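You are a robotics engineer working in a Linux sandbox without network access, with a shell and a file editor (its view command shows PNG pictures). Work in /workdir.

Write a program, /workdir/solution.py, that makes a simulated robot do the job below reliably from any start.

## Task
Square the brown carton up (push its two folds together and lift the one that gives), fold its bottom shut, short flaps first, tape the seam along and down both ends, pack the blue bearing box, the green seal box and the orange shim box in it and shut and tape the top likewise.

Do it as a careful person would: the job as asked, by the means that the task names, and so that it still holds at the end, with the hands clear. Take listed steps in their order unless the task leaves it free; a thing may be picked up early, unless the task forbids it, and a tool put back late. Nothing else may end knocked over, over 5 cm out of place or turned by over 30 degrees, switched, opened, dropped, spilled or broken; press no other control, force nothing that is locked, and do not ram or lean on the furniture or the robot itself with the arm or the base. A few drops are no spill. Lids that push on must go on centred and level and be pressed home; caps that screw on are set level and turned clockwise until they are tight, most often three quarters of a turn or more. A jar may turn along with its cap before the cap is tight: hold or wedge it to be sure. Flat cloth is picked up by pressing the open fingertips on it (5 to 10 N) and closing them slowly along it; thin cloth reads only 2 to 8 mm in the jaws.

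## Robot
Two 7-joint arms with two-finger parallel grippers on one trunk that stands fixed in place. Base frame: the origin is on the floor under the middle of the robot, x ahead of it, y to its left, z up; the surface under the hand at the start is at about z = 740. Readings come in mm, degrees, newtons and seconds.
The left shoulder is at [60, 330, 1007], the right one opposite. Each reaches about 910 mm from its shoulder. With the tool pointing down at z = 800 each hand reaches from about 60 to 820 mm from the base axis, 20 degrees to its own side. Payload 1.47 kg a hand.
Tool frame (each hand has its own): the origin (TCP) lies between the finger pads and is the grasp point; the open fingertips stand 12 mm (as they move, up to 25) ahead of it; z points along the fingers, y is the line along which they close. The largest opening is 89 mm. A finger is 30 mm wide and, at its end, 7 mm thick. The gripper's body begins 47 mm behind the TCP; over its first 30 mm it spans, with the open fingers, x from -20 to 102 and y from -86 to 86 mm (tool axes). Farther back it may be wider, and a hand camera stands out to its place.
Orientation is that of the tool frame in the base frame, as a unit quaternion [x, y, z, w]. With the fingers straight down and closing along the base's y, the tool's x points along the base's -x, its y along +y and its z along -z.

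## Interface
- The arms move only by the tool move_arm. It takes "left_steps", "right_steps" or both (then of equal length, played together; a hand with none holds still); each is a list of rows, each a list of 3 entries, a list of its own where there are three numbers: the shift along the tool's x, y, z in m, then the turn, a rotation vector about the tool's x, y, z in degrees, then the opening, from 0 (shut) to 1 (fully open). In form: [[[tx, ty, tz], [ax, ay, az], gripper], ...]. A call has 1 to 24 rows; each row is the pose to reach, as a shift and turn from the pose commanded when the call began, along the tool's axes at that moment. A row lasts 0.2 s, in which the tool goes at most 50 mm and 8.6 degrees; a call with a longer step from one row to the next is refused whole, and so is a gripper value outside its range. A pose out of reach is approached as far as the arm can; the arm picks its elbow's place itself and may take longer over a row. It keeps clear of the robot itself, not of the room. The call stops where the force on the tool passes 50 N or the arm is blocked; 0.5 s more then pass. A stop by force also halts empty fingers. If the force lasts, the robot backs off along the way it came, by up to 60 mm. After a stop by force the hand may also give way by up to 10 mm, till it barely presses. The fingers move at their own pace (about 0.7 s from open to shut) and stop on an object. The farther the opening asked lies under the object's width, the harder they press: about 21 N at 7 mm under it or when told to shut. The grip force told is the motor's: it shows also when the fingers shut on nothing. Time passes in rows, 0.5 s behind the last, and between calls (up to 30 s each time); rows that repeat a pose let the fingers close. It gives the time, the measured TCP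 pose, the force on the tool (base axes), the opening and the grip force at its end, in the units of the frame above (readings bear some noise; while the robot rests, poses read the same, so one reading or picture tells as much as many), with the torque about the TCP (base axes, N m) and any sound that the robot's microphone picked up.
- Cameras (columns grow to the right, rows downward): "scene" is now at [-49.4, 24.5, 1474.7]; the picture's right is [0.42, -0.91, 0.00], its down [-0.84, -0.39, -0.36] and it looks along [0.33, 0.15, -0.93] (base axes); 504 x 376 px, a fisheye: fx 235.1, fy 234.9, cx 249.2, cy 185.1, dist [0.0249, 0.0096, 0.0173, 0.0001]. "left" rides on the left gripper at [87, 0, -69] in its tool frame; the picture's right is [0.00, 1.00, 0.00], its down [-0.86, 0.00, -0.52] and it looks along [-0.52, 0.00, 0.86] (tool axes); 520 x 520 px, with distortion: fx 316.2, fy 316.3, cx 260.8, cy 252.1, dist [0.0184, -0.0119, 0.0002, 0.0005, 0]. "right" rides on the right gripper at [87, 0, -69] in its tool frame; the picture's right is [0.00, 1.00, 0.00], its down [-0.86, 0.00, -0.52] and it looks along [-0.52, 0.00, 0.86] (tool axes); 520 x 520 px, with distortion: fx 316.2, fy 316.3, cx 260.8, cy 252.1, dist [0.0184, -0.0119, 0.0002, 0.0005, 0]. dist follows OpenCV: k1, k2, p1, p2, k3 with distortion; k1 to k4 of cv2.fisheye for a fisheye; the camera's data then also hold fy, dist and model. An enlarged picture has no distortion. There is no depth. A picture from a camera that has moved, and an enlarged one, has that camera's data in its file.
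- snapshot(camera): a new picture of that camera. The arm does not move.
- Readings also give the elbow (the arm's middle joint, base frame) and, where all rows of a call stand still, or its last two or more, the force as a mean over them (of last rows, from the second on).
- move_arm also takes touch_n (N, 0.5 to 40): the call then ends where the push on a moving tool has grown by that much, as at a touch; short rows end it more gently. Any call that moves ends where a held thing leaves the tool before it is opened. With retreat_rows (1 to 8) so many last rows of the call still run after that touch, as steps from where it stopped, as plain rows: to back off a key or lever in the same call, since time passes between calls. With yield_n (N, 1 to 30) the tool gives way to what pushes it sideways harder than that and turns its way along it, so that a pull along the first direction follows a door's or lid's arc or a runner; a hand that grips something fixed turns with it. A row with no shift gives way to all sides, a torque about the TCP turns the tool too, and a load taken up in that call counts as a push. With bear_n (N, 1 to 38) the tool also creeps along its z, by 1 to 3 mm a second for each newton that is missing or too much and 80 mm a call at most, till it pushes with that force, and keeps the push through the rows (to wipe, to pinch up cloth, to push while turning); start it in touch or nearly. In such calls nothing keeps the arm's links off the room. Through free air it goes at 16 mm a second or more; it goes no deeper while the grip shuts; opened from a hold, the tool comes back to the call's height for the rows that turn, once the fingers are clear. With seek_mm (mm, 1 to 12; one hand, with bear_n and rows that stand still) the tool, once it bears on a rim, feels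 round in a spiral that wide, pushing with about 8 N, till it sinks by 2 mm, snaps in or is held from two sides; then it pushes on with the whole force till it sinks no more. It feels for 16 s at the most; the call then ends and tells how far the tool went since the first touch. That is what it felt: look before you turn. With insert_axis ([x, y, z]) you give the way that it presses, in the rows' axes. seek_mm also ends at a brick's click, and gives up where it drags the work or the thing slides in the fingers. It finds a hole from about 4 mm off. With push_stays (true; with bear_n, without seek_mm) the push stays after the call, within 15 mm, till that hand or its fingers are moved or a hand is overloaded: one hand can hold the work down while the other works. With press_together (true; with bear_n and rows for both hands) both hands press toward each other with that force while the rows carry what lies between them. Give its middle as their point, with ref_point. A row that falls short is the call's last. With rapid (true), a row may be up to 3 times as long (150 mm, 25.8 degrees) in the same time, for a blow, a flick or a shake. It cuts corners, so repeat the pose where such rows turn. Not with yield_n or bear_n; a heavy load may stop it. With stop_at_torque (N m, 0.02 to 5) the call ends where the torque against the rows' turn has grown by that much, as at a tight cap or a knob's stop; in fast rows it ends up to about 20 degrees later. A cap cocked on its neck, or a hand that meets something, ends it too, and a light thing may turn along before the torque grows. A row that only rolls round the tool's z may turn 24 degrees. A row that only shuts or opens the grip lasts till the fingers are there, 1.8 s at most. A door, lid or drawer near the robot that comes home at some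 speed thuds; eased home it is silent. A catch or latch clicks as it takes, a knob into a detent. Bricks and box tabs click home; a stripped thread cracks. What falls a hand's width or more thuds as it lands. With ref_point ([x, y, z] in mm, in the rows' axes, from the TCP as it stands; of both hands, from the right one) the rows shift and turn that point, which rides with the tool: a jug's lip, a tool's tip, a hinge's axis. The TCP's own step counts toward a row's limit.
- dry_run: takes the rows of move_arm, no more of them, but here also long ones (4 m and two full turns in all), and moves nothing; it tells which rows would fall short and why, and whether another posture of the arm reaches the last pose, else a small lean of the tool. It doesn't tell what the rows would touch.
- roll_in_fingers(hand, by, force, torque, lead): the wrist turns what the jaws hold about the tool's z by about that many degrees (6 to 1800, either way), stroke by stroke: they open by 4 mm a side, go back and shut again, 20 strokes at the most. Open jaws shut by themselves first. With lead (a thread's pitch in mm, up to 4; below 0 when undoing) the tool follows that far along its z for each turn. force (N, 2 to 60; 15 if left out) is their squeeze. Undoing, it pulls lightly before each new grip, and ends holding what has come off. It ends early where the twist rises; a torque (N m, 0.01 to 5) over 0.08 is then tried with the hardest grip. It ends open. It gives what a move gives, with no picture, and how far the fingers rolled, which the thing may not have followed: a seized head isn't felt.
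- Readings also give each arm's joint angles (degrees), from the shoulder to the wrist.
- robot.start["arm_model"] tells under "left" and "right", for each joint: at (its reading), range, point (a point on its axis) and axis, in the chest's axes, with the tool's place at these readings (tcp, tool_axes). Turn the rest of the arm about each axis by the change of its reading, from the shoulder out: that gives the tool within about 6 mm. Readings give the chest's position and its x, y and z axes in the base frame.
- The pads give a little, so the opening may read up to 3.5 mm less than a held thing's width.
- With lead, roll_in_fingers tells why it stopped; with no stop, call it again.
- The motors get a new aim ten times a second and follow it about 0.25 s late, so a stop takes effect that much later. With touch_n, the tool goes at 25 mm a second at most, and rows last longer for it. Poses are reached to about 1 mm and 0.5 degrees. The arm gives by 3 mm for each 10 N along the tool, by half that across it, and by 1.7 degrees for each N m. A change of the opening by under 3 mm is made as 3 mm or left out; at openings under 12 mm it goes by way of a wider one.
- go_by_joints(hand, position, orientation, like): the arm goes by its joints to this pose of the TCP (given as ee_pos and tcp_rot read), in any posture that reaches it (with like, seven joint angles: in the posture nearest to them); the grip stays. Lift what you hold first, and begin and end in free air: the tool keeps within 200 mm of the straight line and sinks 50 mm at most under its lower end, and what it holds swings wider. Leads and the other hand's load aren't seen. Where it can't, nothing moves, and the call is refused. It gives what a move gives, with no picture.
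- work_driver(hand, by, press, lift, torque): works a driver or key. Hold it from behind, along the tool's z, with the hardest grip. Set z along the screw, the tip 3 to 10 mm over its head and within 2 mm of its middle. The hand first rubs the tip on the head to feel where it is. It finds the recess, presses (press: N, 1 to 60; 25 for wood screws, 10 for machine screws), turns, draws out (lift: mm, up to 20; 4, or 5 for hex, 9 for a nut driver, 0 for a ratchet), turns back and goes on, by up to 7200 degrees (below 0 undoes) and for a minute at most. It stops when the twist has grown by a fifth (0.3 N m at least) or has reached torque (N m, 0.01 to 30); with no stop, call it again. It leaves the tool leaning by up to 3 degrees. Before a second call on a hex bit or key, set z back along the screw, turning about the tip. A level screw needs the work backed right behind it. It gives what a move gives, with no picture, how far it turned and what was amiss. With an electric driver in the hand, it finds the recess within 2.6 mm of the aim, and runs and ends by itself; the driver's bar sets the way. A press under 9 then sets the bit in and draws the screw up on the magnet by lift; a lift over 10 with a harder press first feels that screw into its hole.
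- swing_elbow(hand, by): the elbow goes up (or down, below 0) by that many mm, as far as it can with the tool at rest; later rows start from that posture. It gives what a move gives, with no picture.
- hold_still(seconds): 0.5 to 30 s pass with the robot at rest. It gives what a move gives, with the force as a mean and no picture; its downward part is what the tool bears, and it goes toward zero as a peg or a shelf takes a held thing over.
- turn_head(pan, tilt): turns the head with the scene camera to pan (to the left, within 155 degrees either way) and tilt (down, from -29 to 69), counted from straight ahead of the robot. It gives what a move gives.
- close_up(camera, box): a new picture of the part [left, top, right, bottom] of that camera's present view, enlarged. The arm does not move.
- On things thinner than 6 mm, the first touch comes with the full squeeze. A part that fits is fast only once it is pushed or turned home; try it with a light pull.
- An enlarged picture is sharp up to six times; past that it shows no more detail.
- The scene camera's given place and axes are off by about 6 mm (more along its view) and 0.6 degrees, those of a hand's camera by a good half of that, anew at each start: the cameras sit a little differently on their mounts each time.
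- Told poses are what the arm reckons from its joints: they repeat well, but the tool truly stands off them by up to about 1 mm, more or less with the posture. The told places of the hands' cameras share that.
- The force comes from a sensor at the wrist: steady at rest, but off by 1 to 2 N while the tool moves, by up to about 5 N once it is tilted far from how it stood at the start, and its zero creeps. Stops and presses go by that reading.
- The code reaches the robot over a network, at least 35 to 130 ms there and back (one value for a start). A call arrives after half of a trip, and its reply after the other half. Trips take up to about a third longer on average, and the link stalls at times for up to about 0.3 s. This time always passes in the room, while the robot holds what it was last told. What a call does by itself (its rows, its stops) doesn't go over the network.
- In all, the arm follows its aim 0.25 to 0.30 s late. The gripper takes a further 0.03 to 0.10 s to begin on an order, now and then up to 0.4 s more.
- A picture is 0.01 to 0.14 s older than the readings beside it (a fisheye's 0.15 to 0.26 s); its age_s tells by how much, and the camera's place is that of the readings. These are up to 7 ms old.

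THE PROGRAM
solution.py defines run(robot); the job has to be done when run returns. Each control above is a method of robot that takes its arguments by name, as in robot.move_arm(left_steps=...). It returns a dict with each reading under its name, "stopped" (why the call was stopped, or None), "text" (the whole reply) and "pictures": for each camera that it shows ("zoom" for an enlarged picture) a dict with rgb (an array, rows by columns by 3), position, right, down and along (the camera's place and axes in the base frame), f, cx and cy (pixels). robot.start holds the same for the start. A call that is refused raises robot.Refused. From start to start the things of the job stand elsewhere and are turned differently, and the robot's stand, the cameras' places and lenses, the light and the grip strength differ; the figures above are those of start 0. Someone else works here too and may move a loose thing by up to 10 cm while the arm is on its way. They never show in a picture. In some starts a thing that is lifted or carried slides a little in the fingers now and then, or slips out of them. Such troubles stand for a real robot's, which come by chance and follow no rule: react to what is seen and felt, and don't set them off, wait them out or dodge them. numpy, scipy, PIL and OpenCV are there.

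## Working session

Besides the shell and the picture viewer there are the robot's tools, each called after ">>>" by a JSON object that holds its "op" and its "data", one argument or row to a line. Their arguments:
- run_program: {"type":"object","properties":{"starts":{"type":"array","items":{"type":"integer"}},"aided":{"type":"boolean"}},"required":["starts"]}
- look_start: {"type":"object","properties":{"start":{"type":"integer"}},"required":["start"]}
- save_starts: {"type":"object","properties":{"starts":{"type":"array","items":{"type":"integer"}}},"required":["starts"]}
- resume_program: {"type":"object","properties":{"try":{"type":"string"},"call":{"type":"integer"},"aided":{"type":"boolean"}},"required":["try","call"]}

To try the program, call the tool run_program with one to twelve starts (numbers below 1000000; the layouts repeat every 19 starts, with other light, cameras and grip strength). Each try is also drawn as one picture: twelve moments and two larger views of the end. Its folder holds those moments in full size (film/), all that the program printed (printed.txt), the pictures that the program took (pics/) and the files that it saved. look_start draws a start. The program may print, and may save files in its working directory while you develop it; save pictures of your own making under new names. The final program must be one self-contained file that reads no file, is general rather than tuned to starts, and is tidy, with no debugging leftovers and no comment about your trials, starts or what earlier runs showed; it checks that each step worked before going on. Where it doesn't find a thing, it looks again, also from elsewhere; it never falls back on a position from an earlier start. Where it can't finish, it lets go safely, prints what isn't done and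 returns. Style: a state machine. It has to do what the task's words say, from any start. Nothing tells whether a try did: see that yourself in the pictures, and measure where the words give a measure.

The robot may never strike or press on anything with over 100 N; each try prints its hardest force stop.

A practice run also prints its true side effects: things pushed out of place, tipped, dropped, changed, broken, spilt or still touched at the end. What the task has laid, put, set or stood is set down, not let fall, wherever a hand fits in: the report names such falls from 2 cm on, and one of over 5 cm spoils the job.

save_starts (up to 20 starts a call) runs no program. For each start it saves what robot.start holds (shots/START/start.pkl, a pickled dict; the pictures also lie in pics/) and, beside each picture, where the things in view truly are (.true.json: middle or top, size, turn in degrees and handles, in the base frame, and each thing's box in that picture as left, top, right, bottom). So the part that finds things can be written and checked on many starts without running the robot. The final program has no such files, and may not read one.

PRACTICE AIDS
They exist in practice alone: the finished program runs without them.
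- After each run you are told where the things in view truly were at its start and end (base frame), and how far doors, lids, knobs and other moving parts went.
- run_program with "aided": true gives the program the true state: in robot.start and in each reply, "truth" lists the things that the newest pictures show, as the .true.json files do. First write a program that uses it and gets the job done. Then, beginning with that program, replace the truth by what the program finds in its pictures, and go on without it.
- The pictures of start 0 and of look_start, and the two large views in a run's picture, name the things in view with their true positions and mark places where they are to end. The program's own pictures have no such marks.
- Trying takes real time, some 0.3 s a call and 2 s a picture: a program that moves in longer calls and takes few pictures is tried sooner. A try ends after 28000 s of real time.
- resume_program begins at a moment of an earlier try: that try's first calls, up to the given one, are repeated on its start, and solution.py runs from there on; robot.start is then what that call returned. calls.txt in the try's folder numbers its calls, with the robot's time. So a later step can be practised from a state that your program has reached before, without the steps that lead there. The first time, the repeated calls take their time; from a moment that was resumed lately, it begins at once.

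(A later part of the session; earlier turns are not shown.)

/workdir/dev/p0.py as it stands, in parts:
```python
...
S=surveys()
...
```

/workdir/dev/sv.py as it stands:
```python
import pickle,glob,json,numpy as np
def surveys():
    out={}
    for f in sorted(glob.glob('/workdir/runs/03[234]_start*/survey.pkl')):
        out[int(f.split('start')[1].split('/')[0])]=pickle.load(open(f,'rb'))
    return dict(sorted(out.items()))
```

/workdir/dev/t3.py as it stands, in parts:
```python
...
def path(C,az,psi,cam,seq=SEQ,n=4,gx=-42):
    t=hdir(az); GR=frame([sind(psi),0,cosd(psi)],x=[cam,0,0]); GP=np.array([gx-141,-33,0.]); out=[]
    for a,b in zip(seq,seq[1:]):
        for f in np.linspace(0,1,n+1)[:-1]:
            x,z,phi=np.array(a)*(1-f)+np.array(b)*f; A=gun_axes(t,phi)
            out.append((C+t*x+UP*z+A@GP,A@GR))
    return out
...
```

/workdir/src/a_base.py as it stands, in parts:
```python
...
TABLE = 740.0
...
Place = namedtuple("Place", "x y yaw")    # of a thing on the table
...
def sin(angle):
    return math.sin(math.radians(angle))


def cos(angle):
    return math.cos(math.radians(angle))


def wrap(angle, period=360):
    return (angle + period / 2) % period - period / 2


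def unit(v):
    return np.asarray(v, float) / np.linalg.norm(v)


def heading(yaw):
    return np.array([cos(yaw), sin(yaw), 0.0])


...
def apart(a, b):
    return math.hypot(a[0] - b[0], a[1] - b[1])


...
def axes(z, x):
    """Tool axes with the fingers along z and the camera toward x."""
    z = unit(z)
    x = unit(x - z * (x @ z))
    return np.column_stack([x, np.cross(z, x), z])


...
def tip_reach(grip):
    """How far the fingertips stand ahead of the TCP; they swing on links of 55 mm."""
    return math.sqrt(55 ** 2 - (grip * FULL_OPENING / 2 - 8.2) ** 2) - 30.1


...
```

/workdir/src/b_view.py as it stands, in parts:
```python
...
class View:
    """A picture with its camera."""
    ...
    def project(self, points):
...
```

View /tmp/t.png

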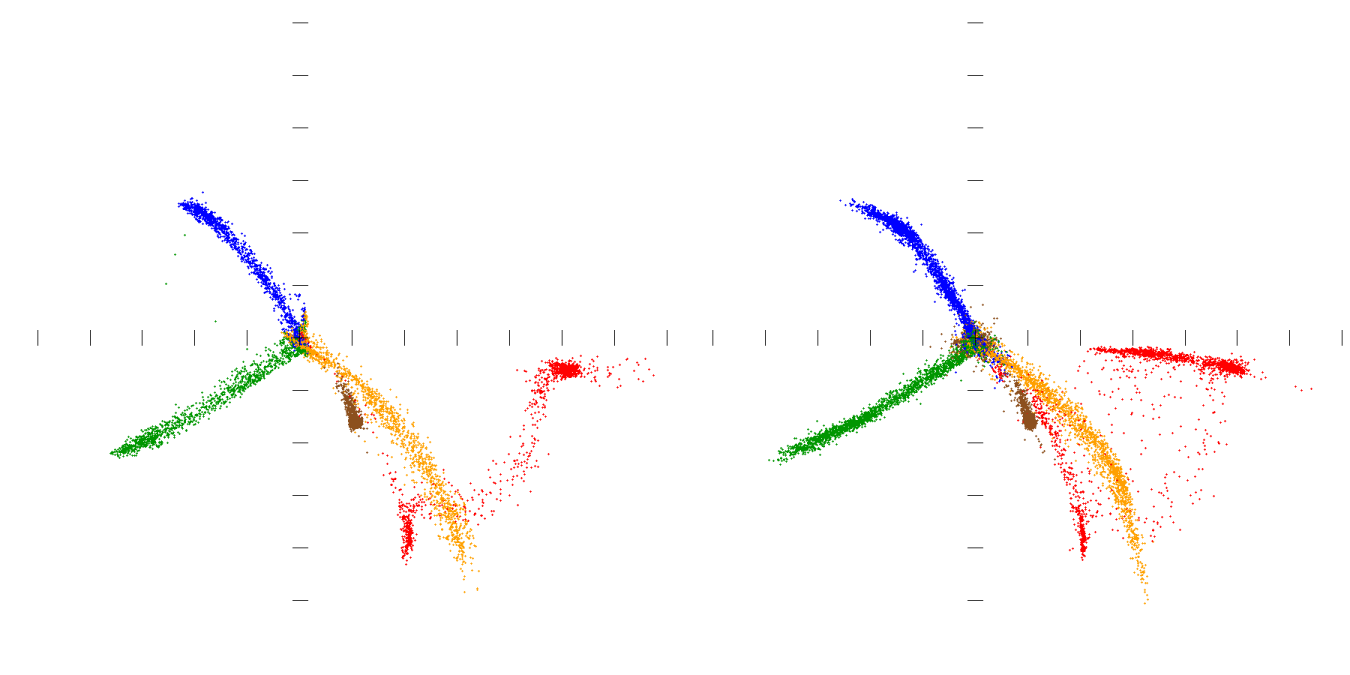

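```bash
cd /workdir; cat > /tmp/f.py <<'E'
exec(open('/workdir/dev/p0.py').read().split("if __name__")[0])
ims=[]
for i,n in((14,'green'),(6,'lhigh'),(3,'gun')):
    d=S[i][n]; v=View(d['pic'],np.zeros(3)); p,R=d['tool']; print(d['width'],(R.T@(v.position-p)).round(1))
    im=(255*(v.rgb/255.)**0.5).astype(np.uint8); k=3
    im=cv2.resize(im[280:480,0:180],None,fx=k,fy=k,interpolation=cv2.INTER_CUBIC)
    for x in(-15,15):
        for y in(-44.45,-51.5):
            for z in(tip_reach(1),-10,-25):
                q=(v.project(p+R@np.array([x,y,z]))+.5-[0,280])*k
                cv2.circle(im,(int(q[0]),int(q[1])),2,(255,0,0) if y>-50 else (0,255,0),-1)
    ims.append(im)
cv2.imwrite('/tmp/t.png',np.hstack(ims)[...,::-1])
E
python3 /tmp/f.py
```

```text
88.8 [ 87.7  -1.5 -69.2]
88.8 [ 86.5  -1.8 -69.3]
88.7 [ 87.8  -0.2 -68.5]
```

View /tmp/t.png

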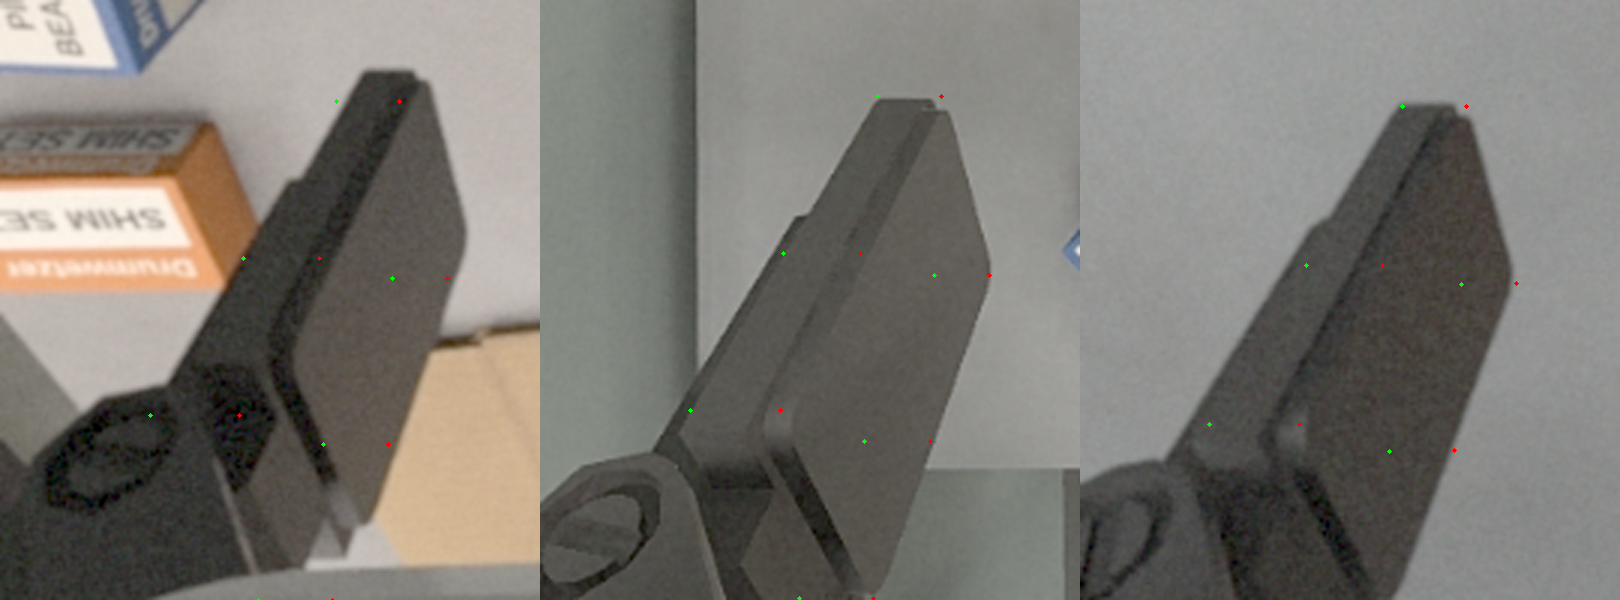

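```bash
cd /workdir; cat > src/b_view.py <<'E'

# ---------------------------------------------------------------- pictures

def ramp(value, low, high):
    return np.clip((value - low) / (high - low), 0, 1).astype(np.float32)


class View:
    """A picture with its camera, and its colours against the table's grey."""

    def __init__(self, picture, fix):
        self.rgb = picture["rgb"]
        self.position = np.array(picture["position"], float) + fix
        self.axes = np.column_stack([picture["right"], picture["down"], picture["along"]])
        self.focal = np.array([picture["f"], picture.get("fy", picture["f"])], float)
        self.centre = np.array([picture["cx"], picture["cy"]], float)
        self.fisheye = picture.get("model") == "fisheye"
        self.dist = np.array(picture.get("dist", np.zeros(5)), float)
        light = np.log(cv2.GaussianBlur(self.rgb.astype(np.float32), (0, 0), 0.8) + 10)
        tint = light[..., ::2] - light[..., 1:2]
        usable, grey = tint[::4, ::4][(light[::4, ::4, 1] > 4) & (light[::4, ::4, 1] < 5.55)], np.zeros(2)
        for radius in (0.22, 0.12, 0.07, 0.05):
            near = usable[np.linalg.norm(usable - grey, axis=1) < radius]
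            grey = np.median(near, axis=0) if len(near) > 100 else grey
        self.light, self.red, self.blue = light.mean(axis=2), tint[..., 0] - grey[0], tint[..., 1] - grey[1]

    def project(self, points):
        local = (points - self.position) @ self.axes
        n = local[..., :2] / np.maximum(local[..., 2:], 10)
        r, k = np.linalg.norm(n, axis=-1, keepdims=True) + 1e-9, self.dist
        if self.fisheye:
            t = np.arctan(r)
            n = n / r * t * (1 + k[0] * t ** 2 + k[1] * t ** 4 + k[2] * t ** 6 + k[3] * t ** 8)
        else:
            r2 = np.minimum(r * r, 2.5)
            n = n * (1 + k[0] * r2 + k[1] * r2 * r2)
        return n * self.focal + self.centre

    def on_level(self, pixels, z):
        K = np.array([[self.focal[0], 0, self.centre[0]], [0, self.focal[1], self.centre[1]], [0, 0, 1]])
        undistort = cv2.fisheye.undistortPoints if self.fisheye else cv2.undistortPoints
        n = undistort(np.asarray(pixels, float).reshape(-1, 1, 2), K, self.dist)[:, 0]
        rays = np.c_[n, np.ones(len(n))] @ self.axes.T
        return self.position + rays * (z - self.position[2]) / np.minimum(rays[:, 2:], -1e-3)

    def scale(self, point):
        """Pixels to the mm at a point."""
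        return self.focal[0] / max(50, (point - self.position) @ self.axes[:, 2])

    def shows(self, pixels):
        return ((pixels > 1) & (pixels < np.array(self.rgb.shape[1::-1]) - 2)).all(axis=-1)

    def mask(self, colour):
        """From 0 to 1 for each pixel: how surely it has one of the COLOURS."""
        hue, spread, weak, strong = COLOURS[colour]
        off = np.abs(wrap(np.degrees(np.arctan2(self.blue, self.red)) - hue))
        return ramp(np.hypot(self.red, self.blue), weak, strong) * ramp(off, spread + 6, spread)


def sample(image, pixels):
    flat = pixels.reshape(-1, pixels.shape[-2], 2).astype(np.float32)
    return cv2.remap(image, flat, None, cv2.INTER_LINEAR, borderMode=cv2.BORDER_REPLICATE).reshape(pixels.shape[:-1])


def block(xs, ys, zs):
    return np.array([(x, y, z) for x in xs for y in ys for z in zs], float)


def disc(x, y, radius, zs):
    return np.array([(x + radius * cos(a), y + radius * sin(a), z) for a in range(0, 360, 15) for z in zs])


def posed(points, poses):
    """Points of a model, set at each of the poses (x, y, z, yaw)."""
    poses = np.asarray(poses, float)[..., None, :]
    c, s = np.cos(np.radians(poses[..., 3])), np.sin(np.radians(poses[..., 3]))
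    x, y, z = points.T
    return np.stack([c * x - s * y, s * x + c * y, z + 0 * c], axis=-1) + poses[..., :3]


def outline(view, solids, pose):
    """Model points on the rim of what convex solids cover in a picture, and the outward directions there."""
    cover = np.zeros(view.rgb.shape[:2], np.float32)
    points, normals = [], []
    for solid in solids:
        shape = view.project(posed(solid, pose))
        hull = cv2.convexHull(shape.astype(np.float32), returnPoints=False)[:, 0]
        cv2.fillConvexPoly(cover, np.round(shape[hull] * 8).astype(np.int32), 1, shift=3)
        for a, b in zip(hull, np.roll(hull, -1)):
            side = shape[b] - shape[a]
            count = min(40, round(np.linalg.norm(side) / 4))
            points += [solid[a] + (solid[b] - solid[a]) * (i + 0.5) / count for i in range(count)]
            normals += [unit([side[1], -side[0]]) for _ in range(count)]
    if not points:
        return np.zeros((0, 3)), np.zeros((0, 2))
    points, normals = np.array(points), np.array(normals)
    beyond = view.project(posed(points, pose)) + 3 * normals
    keep = view.shows(beyond) & (sample(cover, beyond) < 0.5)
    return points[keep], normals[keep]


def fit(sights, solids, pose, span, rounds=5):
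    """Moves a model, within `span` of a pose (x, y, z, yaw), till its outline lies on the rim of the masks.

    sights are pairs of a view and a mask. Returns the pose and how well it fits, from 0 to 1.
    """
    pose, span = np.array(pose, float), np.array(span, float)
    grid = np.array(np.meshgrid(*[np.linspace(-1, 1, 7) if s else [0] for s in span])).reshape(4, -1).T
    quality = 0.0
    for _ in range(rounds):
        poses = pose + grid * span
        total, count = np.zeros(len(poses)), 0
        for view, mask in sights:
            points, normals = outline(view, solids, pose)
            if len(points):
                gap = max(1.5, span[0] / 3 * view.scale(pose[:3]))
                soft, pixels = cv2.GaussianBlur(mask, (0, 0), gap / 2), view.project(posed(points, poses))
                total += (sample(soft, pixels - normals * gap) - sample(soft, pixels + normals * gap)).sum(axis=1)
                count += len(points)
        if count < 8:
            return pose, 0.0
        pose, quality, span = poses[total.argmax()], total.max() / count, span / 2.2
    return pose, quality


def blobs(mask, join):
    """The convex hulls of a mask's patches, largest first; patches nearer than `join` pixels count as one."""
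    solid = cv2.morphologyEx((mask > 0.5).astype(np.uint8), cv2.MORPH_CLOSE, np.ones((join, join), np.uint8))
    contours = cv2.findContours(solid, cv2.RETR_EXTERNAL, cv2.CHAIN_APPROX_NONE)[0]
    return sorted((cv2.convexHull(c)[:, 0] for c in contours if len(c) > 8), key=cv2.contourArea, reverse=True)
E
cat > /tmp/f.py <<'E'
exec(open('/workdir/dev/p0.py').read().split("def chroma")[0])
import time
COLOURS={'brown':(-58,10,.08,.26),'red':(-8,14,.25,.5),'blue':(125,22,.1,.3),'green':(-148,22,.1,.3),'orange':(-42,14,.25,.45)}
FING=[block((-14,14.5),(s*44.6,s*51),(-8,11)) for s in(1,-1)]
def calib(d):
    v=View(d['pic'],np.zeros(3)); p,R=d['tool']
    sol=[f@R.T for f in FING]
    m=(-np.exp(v.light)/np.exp(np.median(v.light))).astype(np.float32)
    q,s=fit([(v,m)],sol,[*p,0],[7,7,7,0],6)
    return R.T@(p-q[:3]),s
if __name__=='__main__':
  for i,d in S.items():
    t=time.time()
    print(i,*['%s %.2f'%(a.round(1),s) for a,s in(calib(d[n]) for n in('lhigh','blue','green','rhigh','gun') if n in d)],round(time.time()-t,1))
E
python3 /tmp/f.py
```

```text
0 [ 4.1  0.5 -2.2] 0.21 [-0.8  4.1  2.1] 0.26 [ 1.7  0.2 -2.8] 0.15 [ 0.8  2.5 -6.6] 0.26 [-0.6  4.2 -6.9] 0.26 0.2
1 [-2.2 -1.2 -0.3] 0.24 [-0.9 -3.5  0.4] 0.28 [-0.9 -4.7 -3.3] 0.25 [1.3 2.8 0.7] 0.25 [2.7 2.2 1.5] 0.27 0.2
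2 [-4.6 -0.9  3.8] 0.24 [-6.5  1.   3.7] 0.11 [-4.9 -1.2  4.6] 0.23 [-6.5  0.1  2.5] 0.22 [-5.4  0.1  2.1] 0.27 0.2
3 [-2.2 -2.3  1.3] 0.25 [-3.3 -3.3  0.7] 0.12 [-2.4 -1.7  0.8] 0.28 [ 0.6 -1.2  0.9] 0.22 [-1.5 -0.2 -0.2] 0.22 0.2
5 [ 6.5 -2.7 -3.1] 0.27 [ 3.6 -2.5 -2.2] 0.27 [ 5.4 -1.  -2.8] 0.24 [-3.5  1.8  4. ] 0.23 0.2
6 [ 0.6 -0.4 -0.8] 0.26 [-2.1 -0.7  0. ] 0.28 [ 1.6 -0.8 -1.2] 0.28 [-3.2  1.3 -2.7] 0.23 [-4.1 -1.1 -3.2] 0.20 0.2
7 [-0.5  1.4  3.9] 0.25 [-3.3  1.1  3.4] 0.26 [-0.5  2.9  3. ] 0.27 [ 7.8  0.2 -6.3] 0.25 [ 5.3  2.  -6.6] 0.27 0.2
8 [-0.8  0.8  0.6] 0.24 [-0.9 -0.1  1.3] 0.30 [-0.7 -1.   1.3] 0.30 [-8.8 -0.7  8.3] 0.14 0.2
9 [ 0.8  1.  -0.8] 0.25 [-5.4  4.7  2.7] 0.26 [ 0.4  2.3 -1.6] 0.32 [2.1 3.8 0.6] 0.25 [ 0.1  4.3 -0.1] 0.26 0.2
10 [-0.8 -0.1 -4.7] 0.23 [-1.7 -0.4 -5.8] 0.16 [-1.1  0.2 -6. ] 0.26 [-3.2 -1.6 -2.5] 0.25 [-3.9  0.3 -3.4] 0.23 0.2
11 [ 1.2 -3.1 -3.5] 0.23 [ 0.4 -1.  -3.1] 0.26 [-0.1 -1.5 -3.4] 0.34 [-2.1  0.8 -2.6] 0.24 [-2.6  3.3 -3.5] 0.24 0.2
13 [ 6.8  0.1 -2.5] 0.25 [ 5.5  0.2 -2.7] 0.33 [ 5.2 -0.4 -3.2] 0.17 [-1.2 -3.4 -3.7] 0.24 [-0.9 -2.5 -4.2] 0.25 0.2
14 [ 0.9 -1.4 -6.6] 0.23 [ 0.5 -1.4 -7.5] 0.28 [-0.4 -0.8 -6.7] 0.35 [ 2.8 -0.7  0.1] 0.25 [ 1.1 -0.7 -0.5] 0.26 0.2
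15 [0.2 0.4 2.5] 0.26 [-1.2  0.2  0.7] 0.19 [-1.1  0.3  1.9] 0.15 [ 1.1  1.  -3.5] 0.22 [ 2.4  3.3 -4.1] 0.27 0.2
16 [-1.4  2.4 -1.1] 0.28 [ 1.   2.7 -0.6] 0.20 [-2.6  1.1 -0.1] 0.34 [-0.5  0.8 -1. ] 0.26 [ 0.7 -1.1 -1.1] 0.25 0.2
17 [ 4.8 -1.9 -4. ] 0.22 [ 2.7 -1.9 -2.6] 0.13 [ 5.5 -3.  -3.5] 0.29 [-8.2  1.5  9.8] 0.24 [-6.7  1.3 10.4] 0.25 0.2
18 [ 4.2 -1.6 -9.1] 0.23 [ 1.6 -1.3 -8.2] 0.22 [ 1.9 -1.4 -7.6] 0.11 [-5.5 -1.2  4. ] 0.23 [-4.6 -1.6  3.8] 0.23 0.2
```

```bash
cd /workdir; cat > /tmp/g.py <<'E'
exec(open('/workdir/dev/p0.py').read().split("def chroma")[0])
for i in(0,5,9):
  for n in('lhigh','blue','green','orange','lready','rhigh','gun','rready'):
    if n not in S[i]: continue
    d=S[i][n]; pic=d['pic']; p,R=d['tool']; A=np.column_stack([pic['right'],pic['down'],pic['along']])
    print(i,n,(R.T@(pic['position']-p)).round(1),(R.T@A[:,2]).round(3),(R.T@A[:,0]).round(3),pic['age_s'])
E
python3 /tmp/g.py; grep -n "snapshot" runs/034_start9/calls.txt | head -3; sed -n 1,12p runs/034_start9/calls.txt | cut -c1-150
```

```text
0 lhigh [ 85.5   0.5 -69.7] [-0.517  0.001  0.856] [-0.001  1.    -0.001] 0.101
0 blue [ 85.6  -0.8 -69.4] [-0.517 -0.     0.856] [-0.002  1.    -0.001] 0.092
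0 green [ 86.4   1.2 -69.1] [-0.516 -0.002  0.856] [-0.002  1.     0.001] 0.07
0 orange [ 86.3   1.2 -69.2] [-0.518 -0.     0.856] [-0.001  1.    -0.   ] 0.084
0 lready [ 86.5  -1.3 -68.8] [-0.517 -0.     0.856] [-0.001  1.    -0.   ] 0.098
0 rhigh [ 85.9   1.1 -69.1] [-0.515 -0.001  0.857] [-0.002  1.     0.   ] 0.084
0 gun [ 87.1  -0.7 -68.8] [-0.517 -0.001  0.856] [-0.001  1.    -0.   ] 0.102
0 rready [ 88.    0.4 -69.5] [-0.517 -0.     0.856] [-0.002  1.    -0.001] 0.104
5 lhigh [ 87.4   1.8 -68.7] [-0.516  0.002  0.857] [ 0.001  1.    -0.001] 0.081
5 blue [ 87.8   1.5 -69.6] [-0.515  0.001  0.857] [ 0.     1.    -0.001] 0.075
5 green [ 88.3   0.4 -69. ] [-0.516 -0.     0.856] [-0.  1.  0.] 0.086
5 orange [ 86.8   2.  -69. ] [-0.517 -0.001  0.856] [-0.002  1.    -0.001] 0.077
5 lready [ 84.9   0.8 -68.4] [-0.518 -0.001  0.856] [-0.002  1.    -0.   ] 0.094
5 rhigh [ 87.6   0.6 -68.9] [-0.517  0.     0.856] [-0.001  1.    -0.001] 0.099
5 rready [ 86.5  -1.1 -69.1] [-0.514  0.001  0.858] [0.002 1.    0.   ] 0.079
9 lhigh [ 85.8  -0.3 -70.7] [-0.516  0.001  0.857] [ 0.     1.    -0.002] 0.039
9 blue [ 86.5  -1.2 -69.1] [-0.517 -0.001  0.856] [-0.001  1.     0.001] 0.054
9 green [ 85.2  -1.1 -69.4] [-0.516 -0.001  0.856] [0.    1.    0.001] 0.043
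9 orange [ 85.6  -1.1 -69.5] [-0.518  0.     0.855] [-0.001  1.    -0.   ] 0.027
9 lready [ 87.   -1.4 -69.1] [-0.516  0.     0.856] [0.001 1.    0.001] 0.045
9 rhigh [ 85.7   0.2 -69.3] [-0.517 -0.001  0.856] [-0.001  1.     0.   ] 0.026
9 gun [ 87.6  -0.3 -68.7] [-0.516 -0.001  0.856] [-0.001  1.     0.   ] 0.027
9 rready [ 87.5   0.9 -69. ] [-0.517  0.     0.856] [0.001 1.    0.   ] 0.033
4:4 8.7 s snapshot
9:9 10.8 s snapshot
10:10 10.9 s snapshot
1 1.1 s turn_head
2 5.2 s go_by_joints
3 8.6 s go_by_joints
4 8.7 s snapshot
5 8.8 s close_up
6 8.8 s close_up
7 8.9 s close_up
8 10.8 s move_arm
9 10.8 s snapshot
10 10.9 s snapshot
11 14.0 s move_arm
12 14.0 s snapshot
```

```bash
cd /workdir; cat > /tmp/g.py <<'E'
exec(open('/workdir/dev/p0.py').read().split("def chroma")[0])
for n,c in(('lhigh',(560,200,1060)),('rhigh',(560,-260,1060)),('lready',(495,250,1030))):
  for i in(0,1,2,5,9,14):
    d=S[i][n]; pic=d['pic']; p,R=d['tool']
    print(i,n,(p-c).round(1),(pic['position']-R@[87,0,-69]-c).round(1))
E
python3 /tmp/g.py
```

```text
0 lhigh [ 0.4  0.1 -0.4] [-1.3 -0.4 -0.6]
1 lhigh [ 0.   0.6 -0.7] [ 1.2  0.7 -0.7]
2 lhigh [ 0.4 -0.2  0.3] [ 1.5 -0.8 -0.1]
5 lhigh [-0.2 -0.2  0.7] [ 0.3 -2.   0.7]
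9 lhigh [-0.9 -0.3 -0.8] [-2.8  0.   0. ]
14 lhigh [-0.7  0.1 -0.4] [-2.2  1.2 -0.4]
0 rhigh [-0.4  0.7  0.5] [-1.4 -0.4  0.1]
1 rhigh [ 0.  -0.4 -0.6] [ 0.4  0.3 -1. ]
2 rhigh [ 0.  -0.1 -0.4] [ 0.7  0.1 -0.7]
5 rhigh [-0.7  1.4 -1.7] [-0.1  0.8 -1.5]
9 rhigh [-1.1  0.6 -0.3] [-2.4  0.4 -0.7]
14 rhigh [-0.3  0.8 -0.4] [-1.8  1.  -0.3]
0 lready [ 0.2 -0.1  0. ] [-1.1 -0.6  0. ]
1 lready [ 0.2 -0.1  0.2] [ 1.9 -0.5  0.6]
2 lready [-0.1  0.4 -0.1] [ 1.7 -0.9  0.2]
5 lready [-0.1  0.  -0.1] [ 0.7 -2.1  0. ]
9 lready [ 0.1 -0.3  0.6] [-1.3 -0.2  0.7]
14 lready [0.6 0.2 0. ] [-0.5  1.   0.3]
```

```bash
cd /workdir; python3 - <<'E'
import re
s=open('src/b_view.py').read()
s=s.replace('''    def __init__(self, picture, fix):
        self.rgb = picture["rgb"]
        self.position = np.array(picture["position"], float) + fix''','''    def __init__(self, picture):
        self.rgb = picture["rgb"]
        self.position = np.array(picture["position"], float)''')
open('src/b_view.py','w').write(s)
E
cat > dev/p1.py <<'E'
exec(open('/workdir/dev/p0.py').read().split("def chroma")[0])
import time
COLOURS={'brown':(-58,10,.08,.26),'red':(-8,14,.25,.5),'blue':(125,22,.1,.3),'green':(-148,22,.1,.3),'orange':(-42,14,.25,.45)}
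FING=[block((-14,14.5),(s*44.6,s*51),(-8,11)) for s in(1,-1)]
def calib(d,FING=FING):
    v=View(d['pic']); p,R=d['tool']
    m=ramp(v.light-np.median(v.light),-0.4,-1.1)
    q,s=fit([(v,m)],[f@R.T for f in FING],[*p,0],[9,9,9,0],7)
    return R.T@(v.position-q[:3]),s
BOX={'blue':('blue bearing box',56,56,36),'green':('green seal box',75,58,20),'orange':('orange shim box',70,48,24)}
def boxmask(v,col,near):
    m=v.mask(col); k=v.scale(near); c=v.project(near)
    B=blobs(m,max(3,int(8*k))); B=[b for b in B if cv2.contourArea(b)>600*k*k]
    if not B: return None
    b=min(B,key=lambda b:np.linalg.norm(b.mean(0)-c))
    out=np.zeros(m.shape,np.float32); cv2.fillConvexPoly(out,b,1)
    return np.maximum(out,m*cv2.dilate(out,np.ones((5,5))))
if __name__=='__main__':
  E=[];E0=[]
  for i,d in S.items():
    c=[calib(d[n]) for n in('lhigh','blue','green','orange') if n in d]
    mount=c[0][0]; row=[]
    for col,(n,a,b,h) in BOX.items():
        if col not in d: continue
        t=d['truth'][n]; v=View(d[col]['pic']); p,R=d[col]['tool']
        for mt,EE in((None,E0),(mount,E)):
            if mt is not None: v.position=p+R@mt
            m=boxmask(v,col,np.array(t['centre']))
            q,s=fit([(v,m)],[block((-a/2,a/2),(-b/2,b/2),(0,h))],[t['centre'][0]+5,t['centre'][1]-7,740,t['yaw']+6],[15,15,0,15],6)
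            e=R.T@(q[:3]-[*t['centre'][:2],740]); EE.append([e[0],e[1],q[3]-t['yaw']])
        row.append('%s %.2f'%(np.round(EE[-1],1),s))
    print(i,*['%s%.2f'%((a-[87,0,-69]).round(1),s) for a,s in c[:3]],'|',*row)
  for x in(E0,E): print(np.mean(x,0),np.std(x,0))
E
python3 dev/p1.py
```

```text
0 [ 1.6  1.  -2.1]0.38 [ 0.7  1.5 -1. ]0.28 [ 1.7  1.5 -2.6]0.33 | [ 0.5  0.4 -0.4] 0.82 [-0.4 -0.3 -0. ] 0.78 [-0.   0.2 -0.6] 0.75
1 [-2.5 -1.2  1.1]0.36 [-2.5 -1.6  1.2]0.29 [-3.4 -0.7  2.1]0.32 | [-0.6 -0.7 -0.4] 0.85 [-0.4  0.2 -0.6] 0.83 [ 0.3 -0.2 -0. ] 0.81
2 [-5.2 -0.2  5.6]0.35 [-4.  -0.1  4.9]0.24 [-5.5  0.1  5.6]0.37 | [-1.9 -0.1 -0. ] 0.80 [-0.9 -1.  -0.5] 0.85 [-1.1  0.4  0.2] 0.82
3 [-5.5 -2.4  1.1]0.36 [-5.3 -2.3  1. ]0.25 [-5.6 -2.4  1.5]0.40 | [ 0.2 -1.  -0.1] 0.82 [ 1.5 -0.3 -0.6] 0.83 [-0.   0.2 -0. ] 0.83
5 [ 5.1 -0.9 -1.9]0.36 [ 5.2 -1.  -2.1]0.31 [ 5.2 -0.6 -2.2]0.38 | [-0.9  0.1  0.3] 0.87 [-1.5 -0.1  0.2] 0.79 [-0.8 -0.2  0.2] 0.85
6 [-1.2 -2.1 -0.4]0.35 [-1.4 -2.1  0.2]0.34 [-1.5 -2.2 -0.2]0.35 | [-0.8 -0.8  0.8] 0.85 [-1.  -0.6  1. ] 0.74 [-1.3 -0.8  0.9] 0.75
7 [-2.6  2.   3.4]0.32 [-3.9  2.1  3.8]0.33 [-3.8  2.   4. ]0.38 | [ 0.2 -0.3 -0.4] 0.87 [-0.1 -0.2 -0.4] 0.81 [-0.1 -0.5 -0.1] 0.85
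8 [-0.2 -0.1  1.9]0.38 [-0.2 -0.2  2.2]0.44 [-0.3 -0.3  2.2]0.43 | [ 0.5 -0.2 -0.5] 0.83 [ 0.1 -0.9 -0.6] 0.82 [-0.4 -0.1 -0.1] 0.78
9 [-1.4  0.7 -1.7]0.39 [-5.5  3.3  3.3]0.24 [-1.6  0.9 -1.1]0.36 | [ 0.2 -1.2 -0.1] 0.84 [-0.1 -0.8  0.2] 0.81 [ 0.2 -0.8  0.1] 0.83
10 [-3.7  0.9 -4.8]0.38 [-2.9  1.  -4.9]0.30 [-3.7  0.8 -4.4]0.37 | [-0.9  0.1  0.1] 0.83 [-1.   0.2 -0.4] 0.80 [-1.   0.1  0.3] 0.83
11 [-1.1 -2.  -3.5]0.39 [-1.2 -1.3 -2.8]0.37 [-1.1 -1.5 -2.9]0.41 | [-0.7  0.5 -0.1] 0.81 [-1.6  0.2  0.5] 0.75 [ 0.3 -1.1 -0.1] 0.72
13 [ 4.5  0.4 -2.5]0.39 [ 4.4  0.3 -2.2]0.43 [ 4.7 -0.  -3.1]0.32 | [-0.3  1.3  0.3] 0.84 [-0.8  1.   0.2] 0.75 [-0.9  0.8 -0. ] 0.84
14 [-0.1 -2.6 -6.6]0.40 [-10.4   4.7   6.6]0.17 [-0.4 -2.9 -5.4]0.33 | [-1.  -0.4  0.2] 0.84 [-0.8  0.3  0.2] 0.77 [-1.3 -0.5  0.4] 0.81
15 [-1.6  1.2  2.1]0.33 [-2.5  0.6  1.2]0.27 [-0.9  1.5  2.2]0.29 | [ 0.7  0.1 -0.8] 0.86 [ 0.  -0.6 -0. ] 0.78 [-0.1 -0.7 -0.5] 0.79
16 [-2.   1.3  0.3]0.35 [-0.7  0.9 -0.2]0.36 [-2.2  1.1  0.7]0.41 | [-0.8 -0.6  0.1] 0.85 [-0.4 -0.3  0.1] 0.83
17 [ 4.6 -1.1 -3.1]0.35 [ 4.1 -0.8 -2.7]0.22 [ 4.9 -0.9 -2.7]0.36 | [-0.7 -0.4 -0.3] 0.74 [-1.   0.1  0.2] 0.76 [-0.  -0.4 -0.5] 0.84
18 [ 2.5 -1.5 -6.9]0.39 [ 2.3 -1.5 -6.5]0.36 [ 3.7 -1.8 -7.8]0.26 | [-1.7 -0.   0.1] 0.81 [-1.5  1.3  0.4] 0.72
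[ 0.12053205  0.31675844 -0.09061662] [2.6889684  1.67722499 0.47966968]
[-0.49268096 -0.17940077 -0.02156764] [0.69190024 0.57378632 0.39368389]
```

```bash
cd /workdir; cat > /tmp/g.py <<'E'
exec(open('/workdir/dev/p1.py').read().split("if __name__")[0])
ims=[]
for i in(0,3,6,13):
    d=S[i]; t=d['truth']['red tape gun']; mount=calib(d['rhigh'])[0]; v=View(d['gun']['pic']); p,R=d['gun']['tool']; v.position=p+R@mount
    g=np.mgrid[-170:170:.5,-80:80:.5].transpose(2,1,0)
    row=[]
    for z in(798,782):
        P=posed(np.c_[g.reshape(-1,2),np.full(g.size//2,z-740.)],[*t['centre'][:2],740,t['yaw']]).reshape(*g.shape[:2],3)
        im=cv2.remap(v.rgb,v.project(P).astype(np.float32),None,cv2.INTER_LINEAR)
        for x in range(-150,170,50): cv2.line(im,((x+170)*2,0),((x+170)*2,319),(0,255,255) if x==0 else (0,90,90))
        for y in(-50,0,50): cv2.line(im,(0,(y+80)*2),(679,(y+80)*2),(0,255,255) if y==0 else (0,90,90))
        row.append(im)
    ims.append(np.hstack(row))
cv2.imwrite('/tmp/t.png',np.vstack(ims[:2])[...,::-1])
# fit dims
data=[]
for i,d in S.items():
    t=d['truth']['red tape gun']; mount=calib(d['rhigh'])[0]
    for n in('gun','rhigh'):
        if n not in d: continue
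        v=View(d[n]['pic']); p,R=d[n]['tool']; v.position=p+R@mount
        data.append((v,cv2.GaussianBlur(v.mask('red'),(0,0),1.5),[*t['centre'][:2],740,t['yaw']]))
def sol(x): return [disc(x[0],x[1],x[2],[x[3]]),block((x[4],x[5]),(x[6],x[7]),(29-x[8],29+x[8]))]
def cost(x):
    s=0
    for v,m,pose in data:
        P,N=outline(v,sol(x),pose)
        if len(P)<8: continue
        px=v.project(posed(P,pose)); s+=(sample(m,px-2.5*N)-sample(m,px+2.5*N)).mean()
    return -s/len(data)
x=np.array([35,8,36,57,-155,-22,-30,-8,13.])
r=minimize(cost,x,method='Nelder-Mead',options=dict(initial_simplex=np.vstack([x,x+np.eye(9)*2]),maxfev=350)); print(r.x.round(1),r.fun)
E
python3 /tmp/g.py
```

```text
[  36.5    9.4   36.5   53.2 -152.   -23.3  -28.2   -6.7   12.4] -0.6923676133155823
```

View /tmp/t.png

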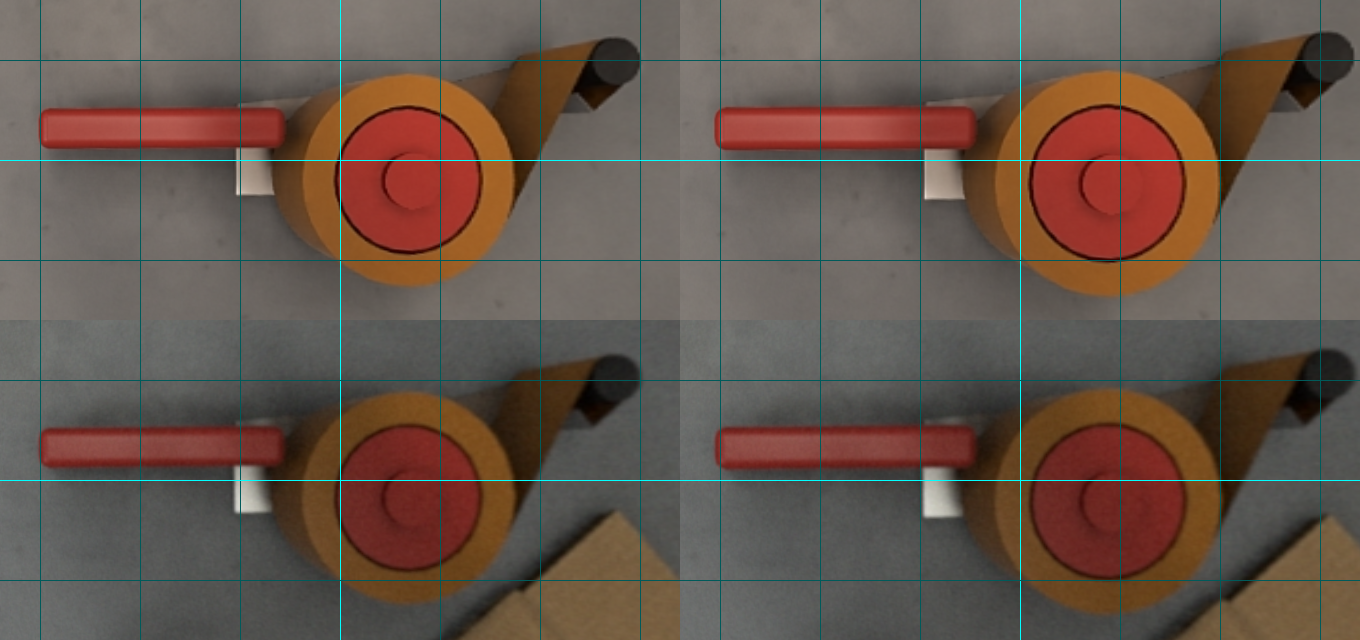

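```bash
cd /workdir; cat > src/c_sight.py <<'E'


# ---------------------------------------------------------------- the things

# hue, its spread, and the strengths between which a pixel comes to count
COLOURS = {"brown": (-59, 9, 0.08, 0.26), "red": (-8, 14, 0.25, 0.5), "blue": (125, 22, 0.1, 0.3),
           "green": (-148, 22, 0.1, 0.3), "orange": (-42, 14, 0.4, 0.55), "tape": (-59, 9, 0.45, 0.6)}
BOX_SIZES = {"green": (75, 58, 20), "orange": (70, 48, 24), "blue": (56, 56, 36)}
Box = namedtuple("Box", "x y yaw size")

# The carton, in axes with x along its length.  Flat, its printed side lies toward +x.
LENGTH, WIDTH, WALL, LONG_FLAP, SHORT_FLAP, CARD = 226.0, 156.0, 96.0, 76.0, 68.0, 3.0
FLAT_LENGTH, FLAT_WIDTH = 370.0, WALL + 2 * LONG_FLAP
FLAT = [block((-FLAT_LENGTH / 2, FLAT_LENGTH / 2), (-FLAT_WIDTH / 2, FLAT_WIDTH / 2), (1, 9))]
LYING = [block((-LENGTH / 2, LENGTH / 2), (-116, 116), (0, WIDTH)),
         block((-110, 110), (-FLAT_WIDTH / 2, FLAT_WIDTH / 2), (0, CARD)),
         block((-110, 110), (-FLAT_WIDTH / 2, FLAT_WIDTH / 2), (WIDTH - CARD, WIDTH))]

# The tape gun on its side, in axes with x toward its nose.
HUB, HANDLE_Y, GUN_MIDDLE = (36.5, 9.4), -17.5, 29.0
GUN = [disc(*HUB, 36.5, [53]), block((-152, -23), (HANDLE_Y - 10.7, HANDLE_Y + 10.7), (16.5, 41.5))]
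FINGERS = [block((-14, 14.5), (side * 44.6, side * 51), (-8, 11)) for side in (1, -1)]


def standing(hinge, short, long):
    """The carton with its upper hinges at a height and its upper flaps folded in by these angles."""
    solids = [block((-LENGTH / 2, LENGTH / 2), (-WIDTH / 2, WIDTH / 2), (4, hinge - TABLE))]
    for side in (1, -1):
        solids.append(np.array([(side * (LENGTH / 2 - r * sin(short) - t), y, hinge - TABLE + r * cos(short))
                                for r in (0, SHORT_FLAP) for y in (-73, 73) for t in (0, CARD)]))
        solids.append(np.array([(x, side * (WIDTH / 2 - r * sin(long) - t), hinge - TABLE + r * cos(long))
                                for r in (0, LONG_FLAP) for x in (-110, 110) for t in (0, CARD)]))
    return solids


def cuboid(size):
    return block((-size[0] / 2, size[0] / 2), (-size[1] / 2, size[1] / 2), (0, size[2]))


def on_table(place):
    return place.x, place.y, TABLE, place.yaw


def in_reach(point):
    return 200 < point[0] < 880 and -680 < point[1] < 480


def patches(view, colour, height, least, most):
    """(hull, middle) of each patch of a colour on the table whose area (mm squared) lies within the bounds."""
    found = []
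    for hull in blobs(view.mask(colour), max(3, round(7 * view.scale(view.on_level(view.centre, TABLE)[0])))):
        ground = view.on_level(hull, TABLE + height)
        moments = cv2.moments(ground[:, :2].astype(np.float32))
        if least < moments["m00"] < most:
            middle = np.array([moments["m10"], moments["m01"]]) / moments["m00"]
            if in_reach(middle):
                found.append((hull, middle))
    return found


def best_fit(sights, solids, starts, span):
    """(Place, quality) of the best fit from several starting places."""
    rough = max((fit(sights, solids, on_table(start), span, 2) for start in starts), key=lambda result: result[1])
    pose, quality = fit(sights, solids, rough[0], np.array(span) / 2, 5)
    return Place(pose[0], pose[1], wrap(pose[3])), quality


def find_box(view, colour, gun=None):
    """The box of a colour, upright or fallen on a side, or None."""
    a, b, c = BOX_SIZES[colour]
    best, best_quality = None, 0.5
    for hull, middle in patches(view, colour, c / 2, 0.3 * a * b, 3.5 * a * b)[:4]:
        if gun and apart(middle, posed(np.array([[*HUB, 0]]), on_table(gun))[0]) < 80:
            continue
        mask = cv2.fillConvexPoly(np.zeros(view.rgb.shape[:2], np.float32), hull, 1)
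        mask = np.maximum(mask, view.mask(colour) * cv2.dilate(mask, np.ones((5, 5))))
        for size, doubt in (((a, b, c), 0.0), ((a, c, b), 0.12), ((b, c, a), 0.12)):
            if best_quality + doubt < 0.85:
                starts = [Place(*middle, yaw) for yaw in range(0, 180, 30)]
                place, quality = best_fit([(view, mask)], [cuboid(size)], starts, (14, 14, 0, 16))
                if quality - doubt > best_quality:
                    best, best_quality = Box(*place, size), quality - doubt
    return best


def find_gun(view):
    """The tape gun lying on its side, by its red hub and handle, or None."""
    sights = [(view, view.mask("red"))]
    best, best_quality = None, 0.4
    for _, middle in patches(view, "red", 53, 2500, 7000)[:3]:
        starts = [Place(*(middle - posed(np.array([[*HUB, 0]]), (0, 0, 0, yaw))[0, :2]), yaw)
                  for yaw in range(-180, 180, 12)]
        place, quality = best_fit(sights, GUN, starts, (12, 12, 0, 8))
        if quality > best_quality:
            best, best_quality = place, quality
    return best


def find_flat(view):
    """The flat carton, or None.  Its print tells its ends apart."""
    area = FLAT_LENGTH * FLAT_WIDTH
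    for _, middle in patches(view, "brown", 5, 0.5 * area, 2 * area)[:1]:
        starts = [Place(*middle, yaw) for yaw in range(0, 180, 15)]
        place, quality = best_fit([(view, view.mask("brown"))], FLAT, starts, (45, 45, 0, 9))
        if quality > 0.45:
            panel = block(range(20, 160, 3), range(-30, 31, 3), [9])
            ends = [place._replace(yaw=wrap(place.yaw + turn)) for turn in (0, 180)]
            return max(ends, key=lambda end: sample(view.light, view.project(posed(panel, on_table(end)))).std())
    return None


def free_depth(view):
    """How far ahead the table's middle is free, up to the white leaflet that stands on it."""
    xs, ys = np.arange(500, 900, 5), np.arange(-260, 161, 5)
    light = sample(view.light, view.project(block(xs, ys, [TABLE]))).reshape(len(xs), len(ys))
    white = (light > np.percentile(light, 30) + 0.6 * (np.percentile(light, 97) - np.percentile(light, 30)))
    rows = np.flatnonzero(cv2.erode(white.astype(np.uint8), np.ones((1, 17), np.uint8), borderValue=0).any(axis=1))
    return xs[rows[0]] if len(rows) else xs[-1]
E
cat > dev/p2.py <<'E'
import sys,time; sys.path.insert(0,'/workdir/dev')
from sv import *
exec(''.join(open('/workdir/src/'+f).read() for f in('a_base.py','b_view.py','c_sight.py')))
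S=surveys()
N={'blue':'blue bearing box','green':'green seal box','orange':'orange shim box'}
def err(p,t,per=360,du=0):
    if p is None: return 'NONE'
    c=np.array(t['centre'])+du*heading(t['yaw'])
    return '%3d,%3d,%3d'%(round(p.x-c[0]),round(p.y-c[1]),round(wrap(p.yaw-t['yaw'],per)))+('' if len(p)==3 or p.size==tuple(t['size']) else '!')
if __name__=='__main__':
  for i,d in S.items():
    T=d['truth']; t0=time.time(); V={n:View(d[n]['pic']) for n in('scene','sl','sc','sr')}
    g=find_gun(V['sr']); L=T.get('carton leaflet')
    if L: C=posed(block((-210,0,210),(-96,),(0,)),(*L['centre'][:2],0,L['yaw']))[:,0].round()
    print(i,'gun',err(find_gun(V['scene']),T['red tape gun']),err(g,T['red tape gun']),'flat',*[err(find_flat(V[n]),T['brown carton'],360,75) for n in('scene','sc')],'box',*[err(find_box(V[n],c,g),T[N[c]],90 if c=='blue' else 180) for n in('scene','sl') for c in N],free_depth(V['scene']),C,round(time.time()-t0,1),sep='|')
E
python3 dev/p2.py
```

```text
0|gun|  7,  2, -1|  4,  1, -1|flat| 10,  4,  1|  8,  3,  1|box| 11,  8,  2|  9,  8,  4|NONE|  7,  6, -2|  5,  4,  1|  7,  5,  0|825|[796. 807. 818.]|1.7
1|gun| 15,  6,  0| 12,  4, -1|flat| 12,  7,  1|  9,  5,  1|box|  9, 10, -3| 10,  9,  0|294,-307,  5|  5,  6,  0|  7,  6,  0|  7,  7,  2|760|[708. 741. 774.]|1.6
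2|gun|  6,  0,  0|  3,  0,  0|flat|  5,  0,  1|  3, -2,  1|box|-180, 76,-37!|  5,  2, -2|  6,  4,  6|  2,  1,  1|  1,  1, -1|  2,  0,  1|680|[682. 671. 660.]|1.7
3|gun| 16, -8, -2| 13, -8, -1|flat| 21, -4,  1| 18, -5,  1|box| 23,  7, -3| 21, -1, -4| 26, -1,  1| 16, -1,  1| 16, -2, -2| 20, -5, -1|845|[800. 811. 822.]|1.6
5|gun| 11,  4,  0|  7,  2, -1|flat| 13,  5,  1|  9,  2,  1|box|  9,  8,  1| 14, 11,  6| 10,  9,  2|  8,  5,  1| 11,  6,  0|  7,  5,  0|860|[817. 846. 875.]|1.4
6|gun|  0, -5,  0| -3, -8,  0|flat|  0, -8,  1| -2, -9,  1|box| -2,-10,  7| -2, -7,  3|NONE| -4,-11,  0| -5, -9,  0| -3, -9,  2|875|[869. 876. 883.]|1.4
7|gun| 15, -2,  0| 11, -4,  0|flat| 10,  0,  2|  9, -1,  2|box|  8,  6,  4| 10,  4, -3| 12,  4, -4|  5, -1, -2|  6,  0,  0|  6,  0,  1|630|[921. 902. 884.]|1.5
8|gun|  3,  4,  0| -1,  2,  0|flat|  4,  4,  1|  1,  2,  1|box|  5, 10,  5|  2,  9,  1|NONE|  0,  4, -2|  0,  3,  0|  0,  4, -1|505|[916. 901. 887.]|1.3
9|gun|  7, -1,  1|  1, -2,  0|flat|  4,  0,  0|  3, -2,  0|box|  4, -1,  1| -1,  1,  1|191,-480, 83| -1, -3, -2| -2, -5,  0| -2, -4,  0|780|[769. 769. 769.]|1.5
10|gun| 16,-11, -1| 12,-12, -1|flat| 19, -7,  0| 16, -8,  0|box| 20,  0,  1| 24,  1,  1| 18, -4,  4| 16, -6,  0| 17, -7, -1| 14, -8,  0|855|[823. 823. 823.]|1.5
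11|gun|NONE|-13,  5,  0|flat|-10,  1,  1|NONE|box|-13, -3,  5|-15, -4,  2|NONE|-20, -3,  2|-18, -6,  0|-15, -2,  2|850|[854. 861. 868.]|1.3
13|gun|  4, -1, -1|  1, -3, -1|flat|  6, -1,  1|  4, -2,  0|box| 12,  2, 12| 11,  3,  0|321,-442,-71|  7, -4,  0|  8, -2,  0|  6, -4, -1|755|[723. 752. 781.]|1.5
14|gun|-19, 18,  0|-23, 17,  0|flat|-14, 10,  1|-17,  8,  2|box| -7,  8, -5|-10,  8, -6|456,-363,-43|-13,  6, -1|-14,  5, -1|-14,  7,  0|695|[675. 729. 784.]|1.5
15|gun|  4,  3,  0|  2,  2, -1|flat|  7,  6,  0|  5,  3,  0|box| 10,  5, -2| 12, 11,  0|198,-554, 29|  6,  6, -2|  7,  8, -1| 10,  6, -3|645|[629. 629. 629.]|1.6
16|gun|  5,  9, -1|  2,  7, -2|flat| 10,  8,  0|  7,  6,  0|box| 21, 12,  2| 14, 13,  0|NONE| 10,  8, -1| 12,  6,  0| 14,  5,  0|840|[818. 818. 818.]|1.4
17|gun|  2, 22,  1| -4, 18,  0|flat|  5, 13,  0|  1, 13,  0|box|  6, 14, -1| 10, 11,  1|NONE|  3, 10, -1|  6,  9, -1|  4, 10, -1|780|[734. 778. 822.]|1.4
18|gun|  7,  0,  0|  3, -2,  0|flat|  4,  3,  1|  3,  2,  1|box|NONE| 11,  8,  1| 12,  2, -4|  7,  5,  1|  5,  4,  0|  7,  1,  0|850|[734. 778. 822.]|1.5
```

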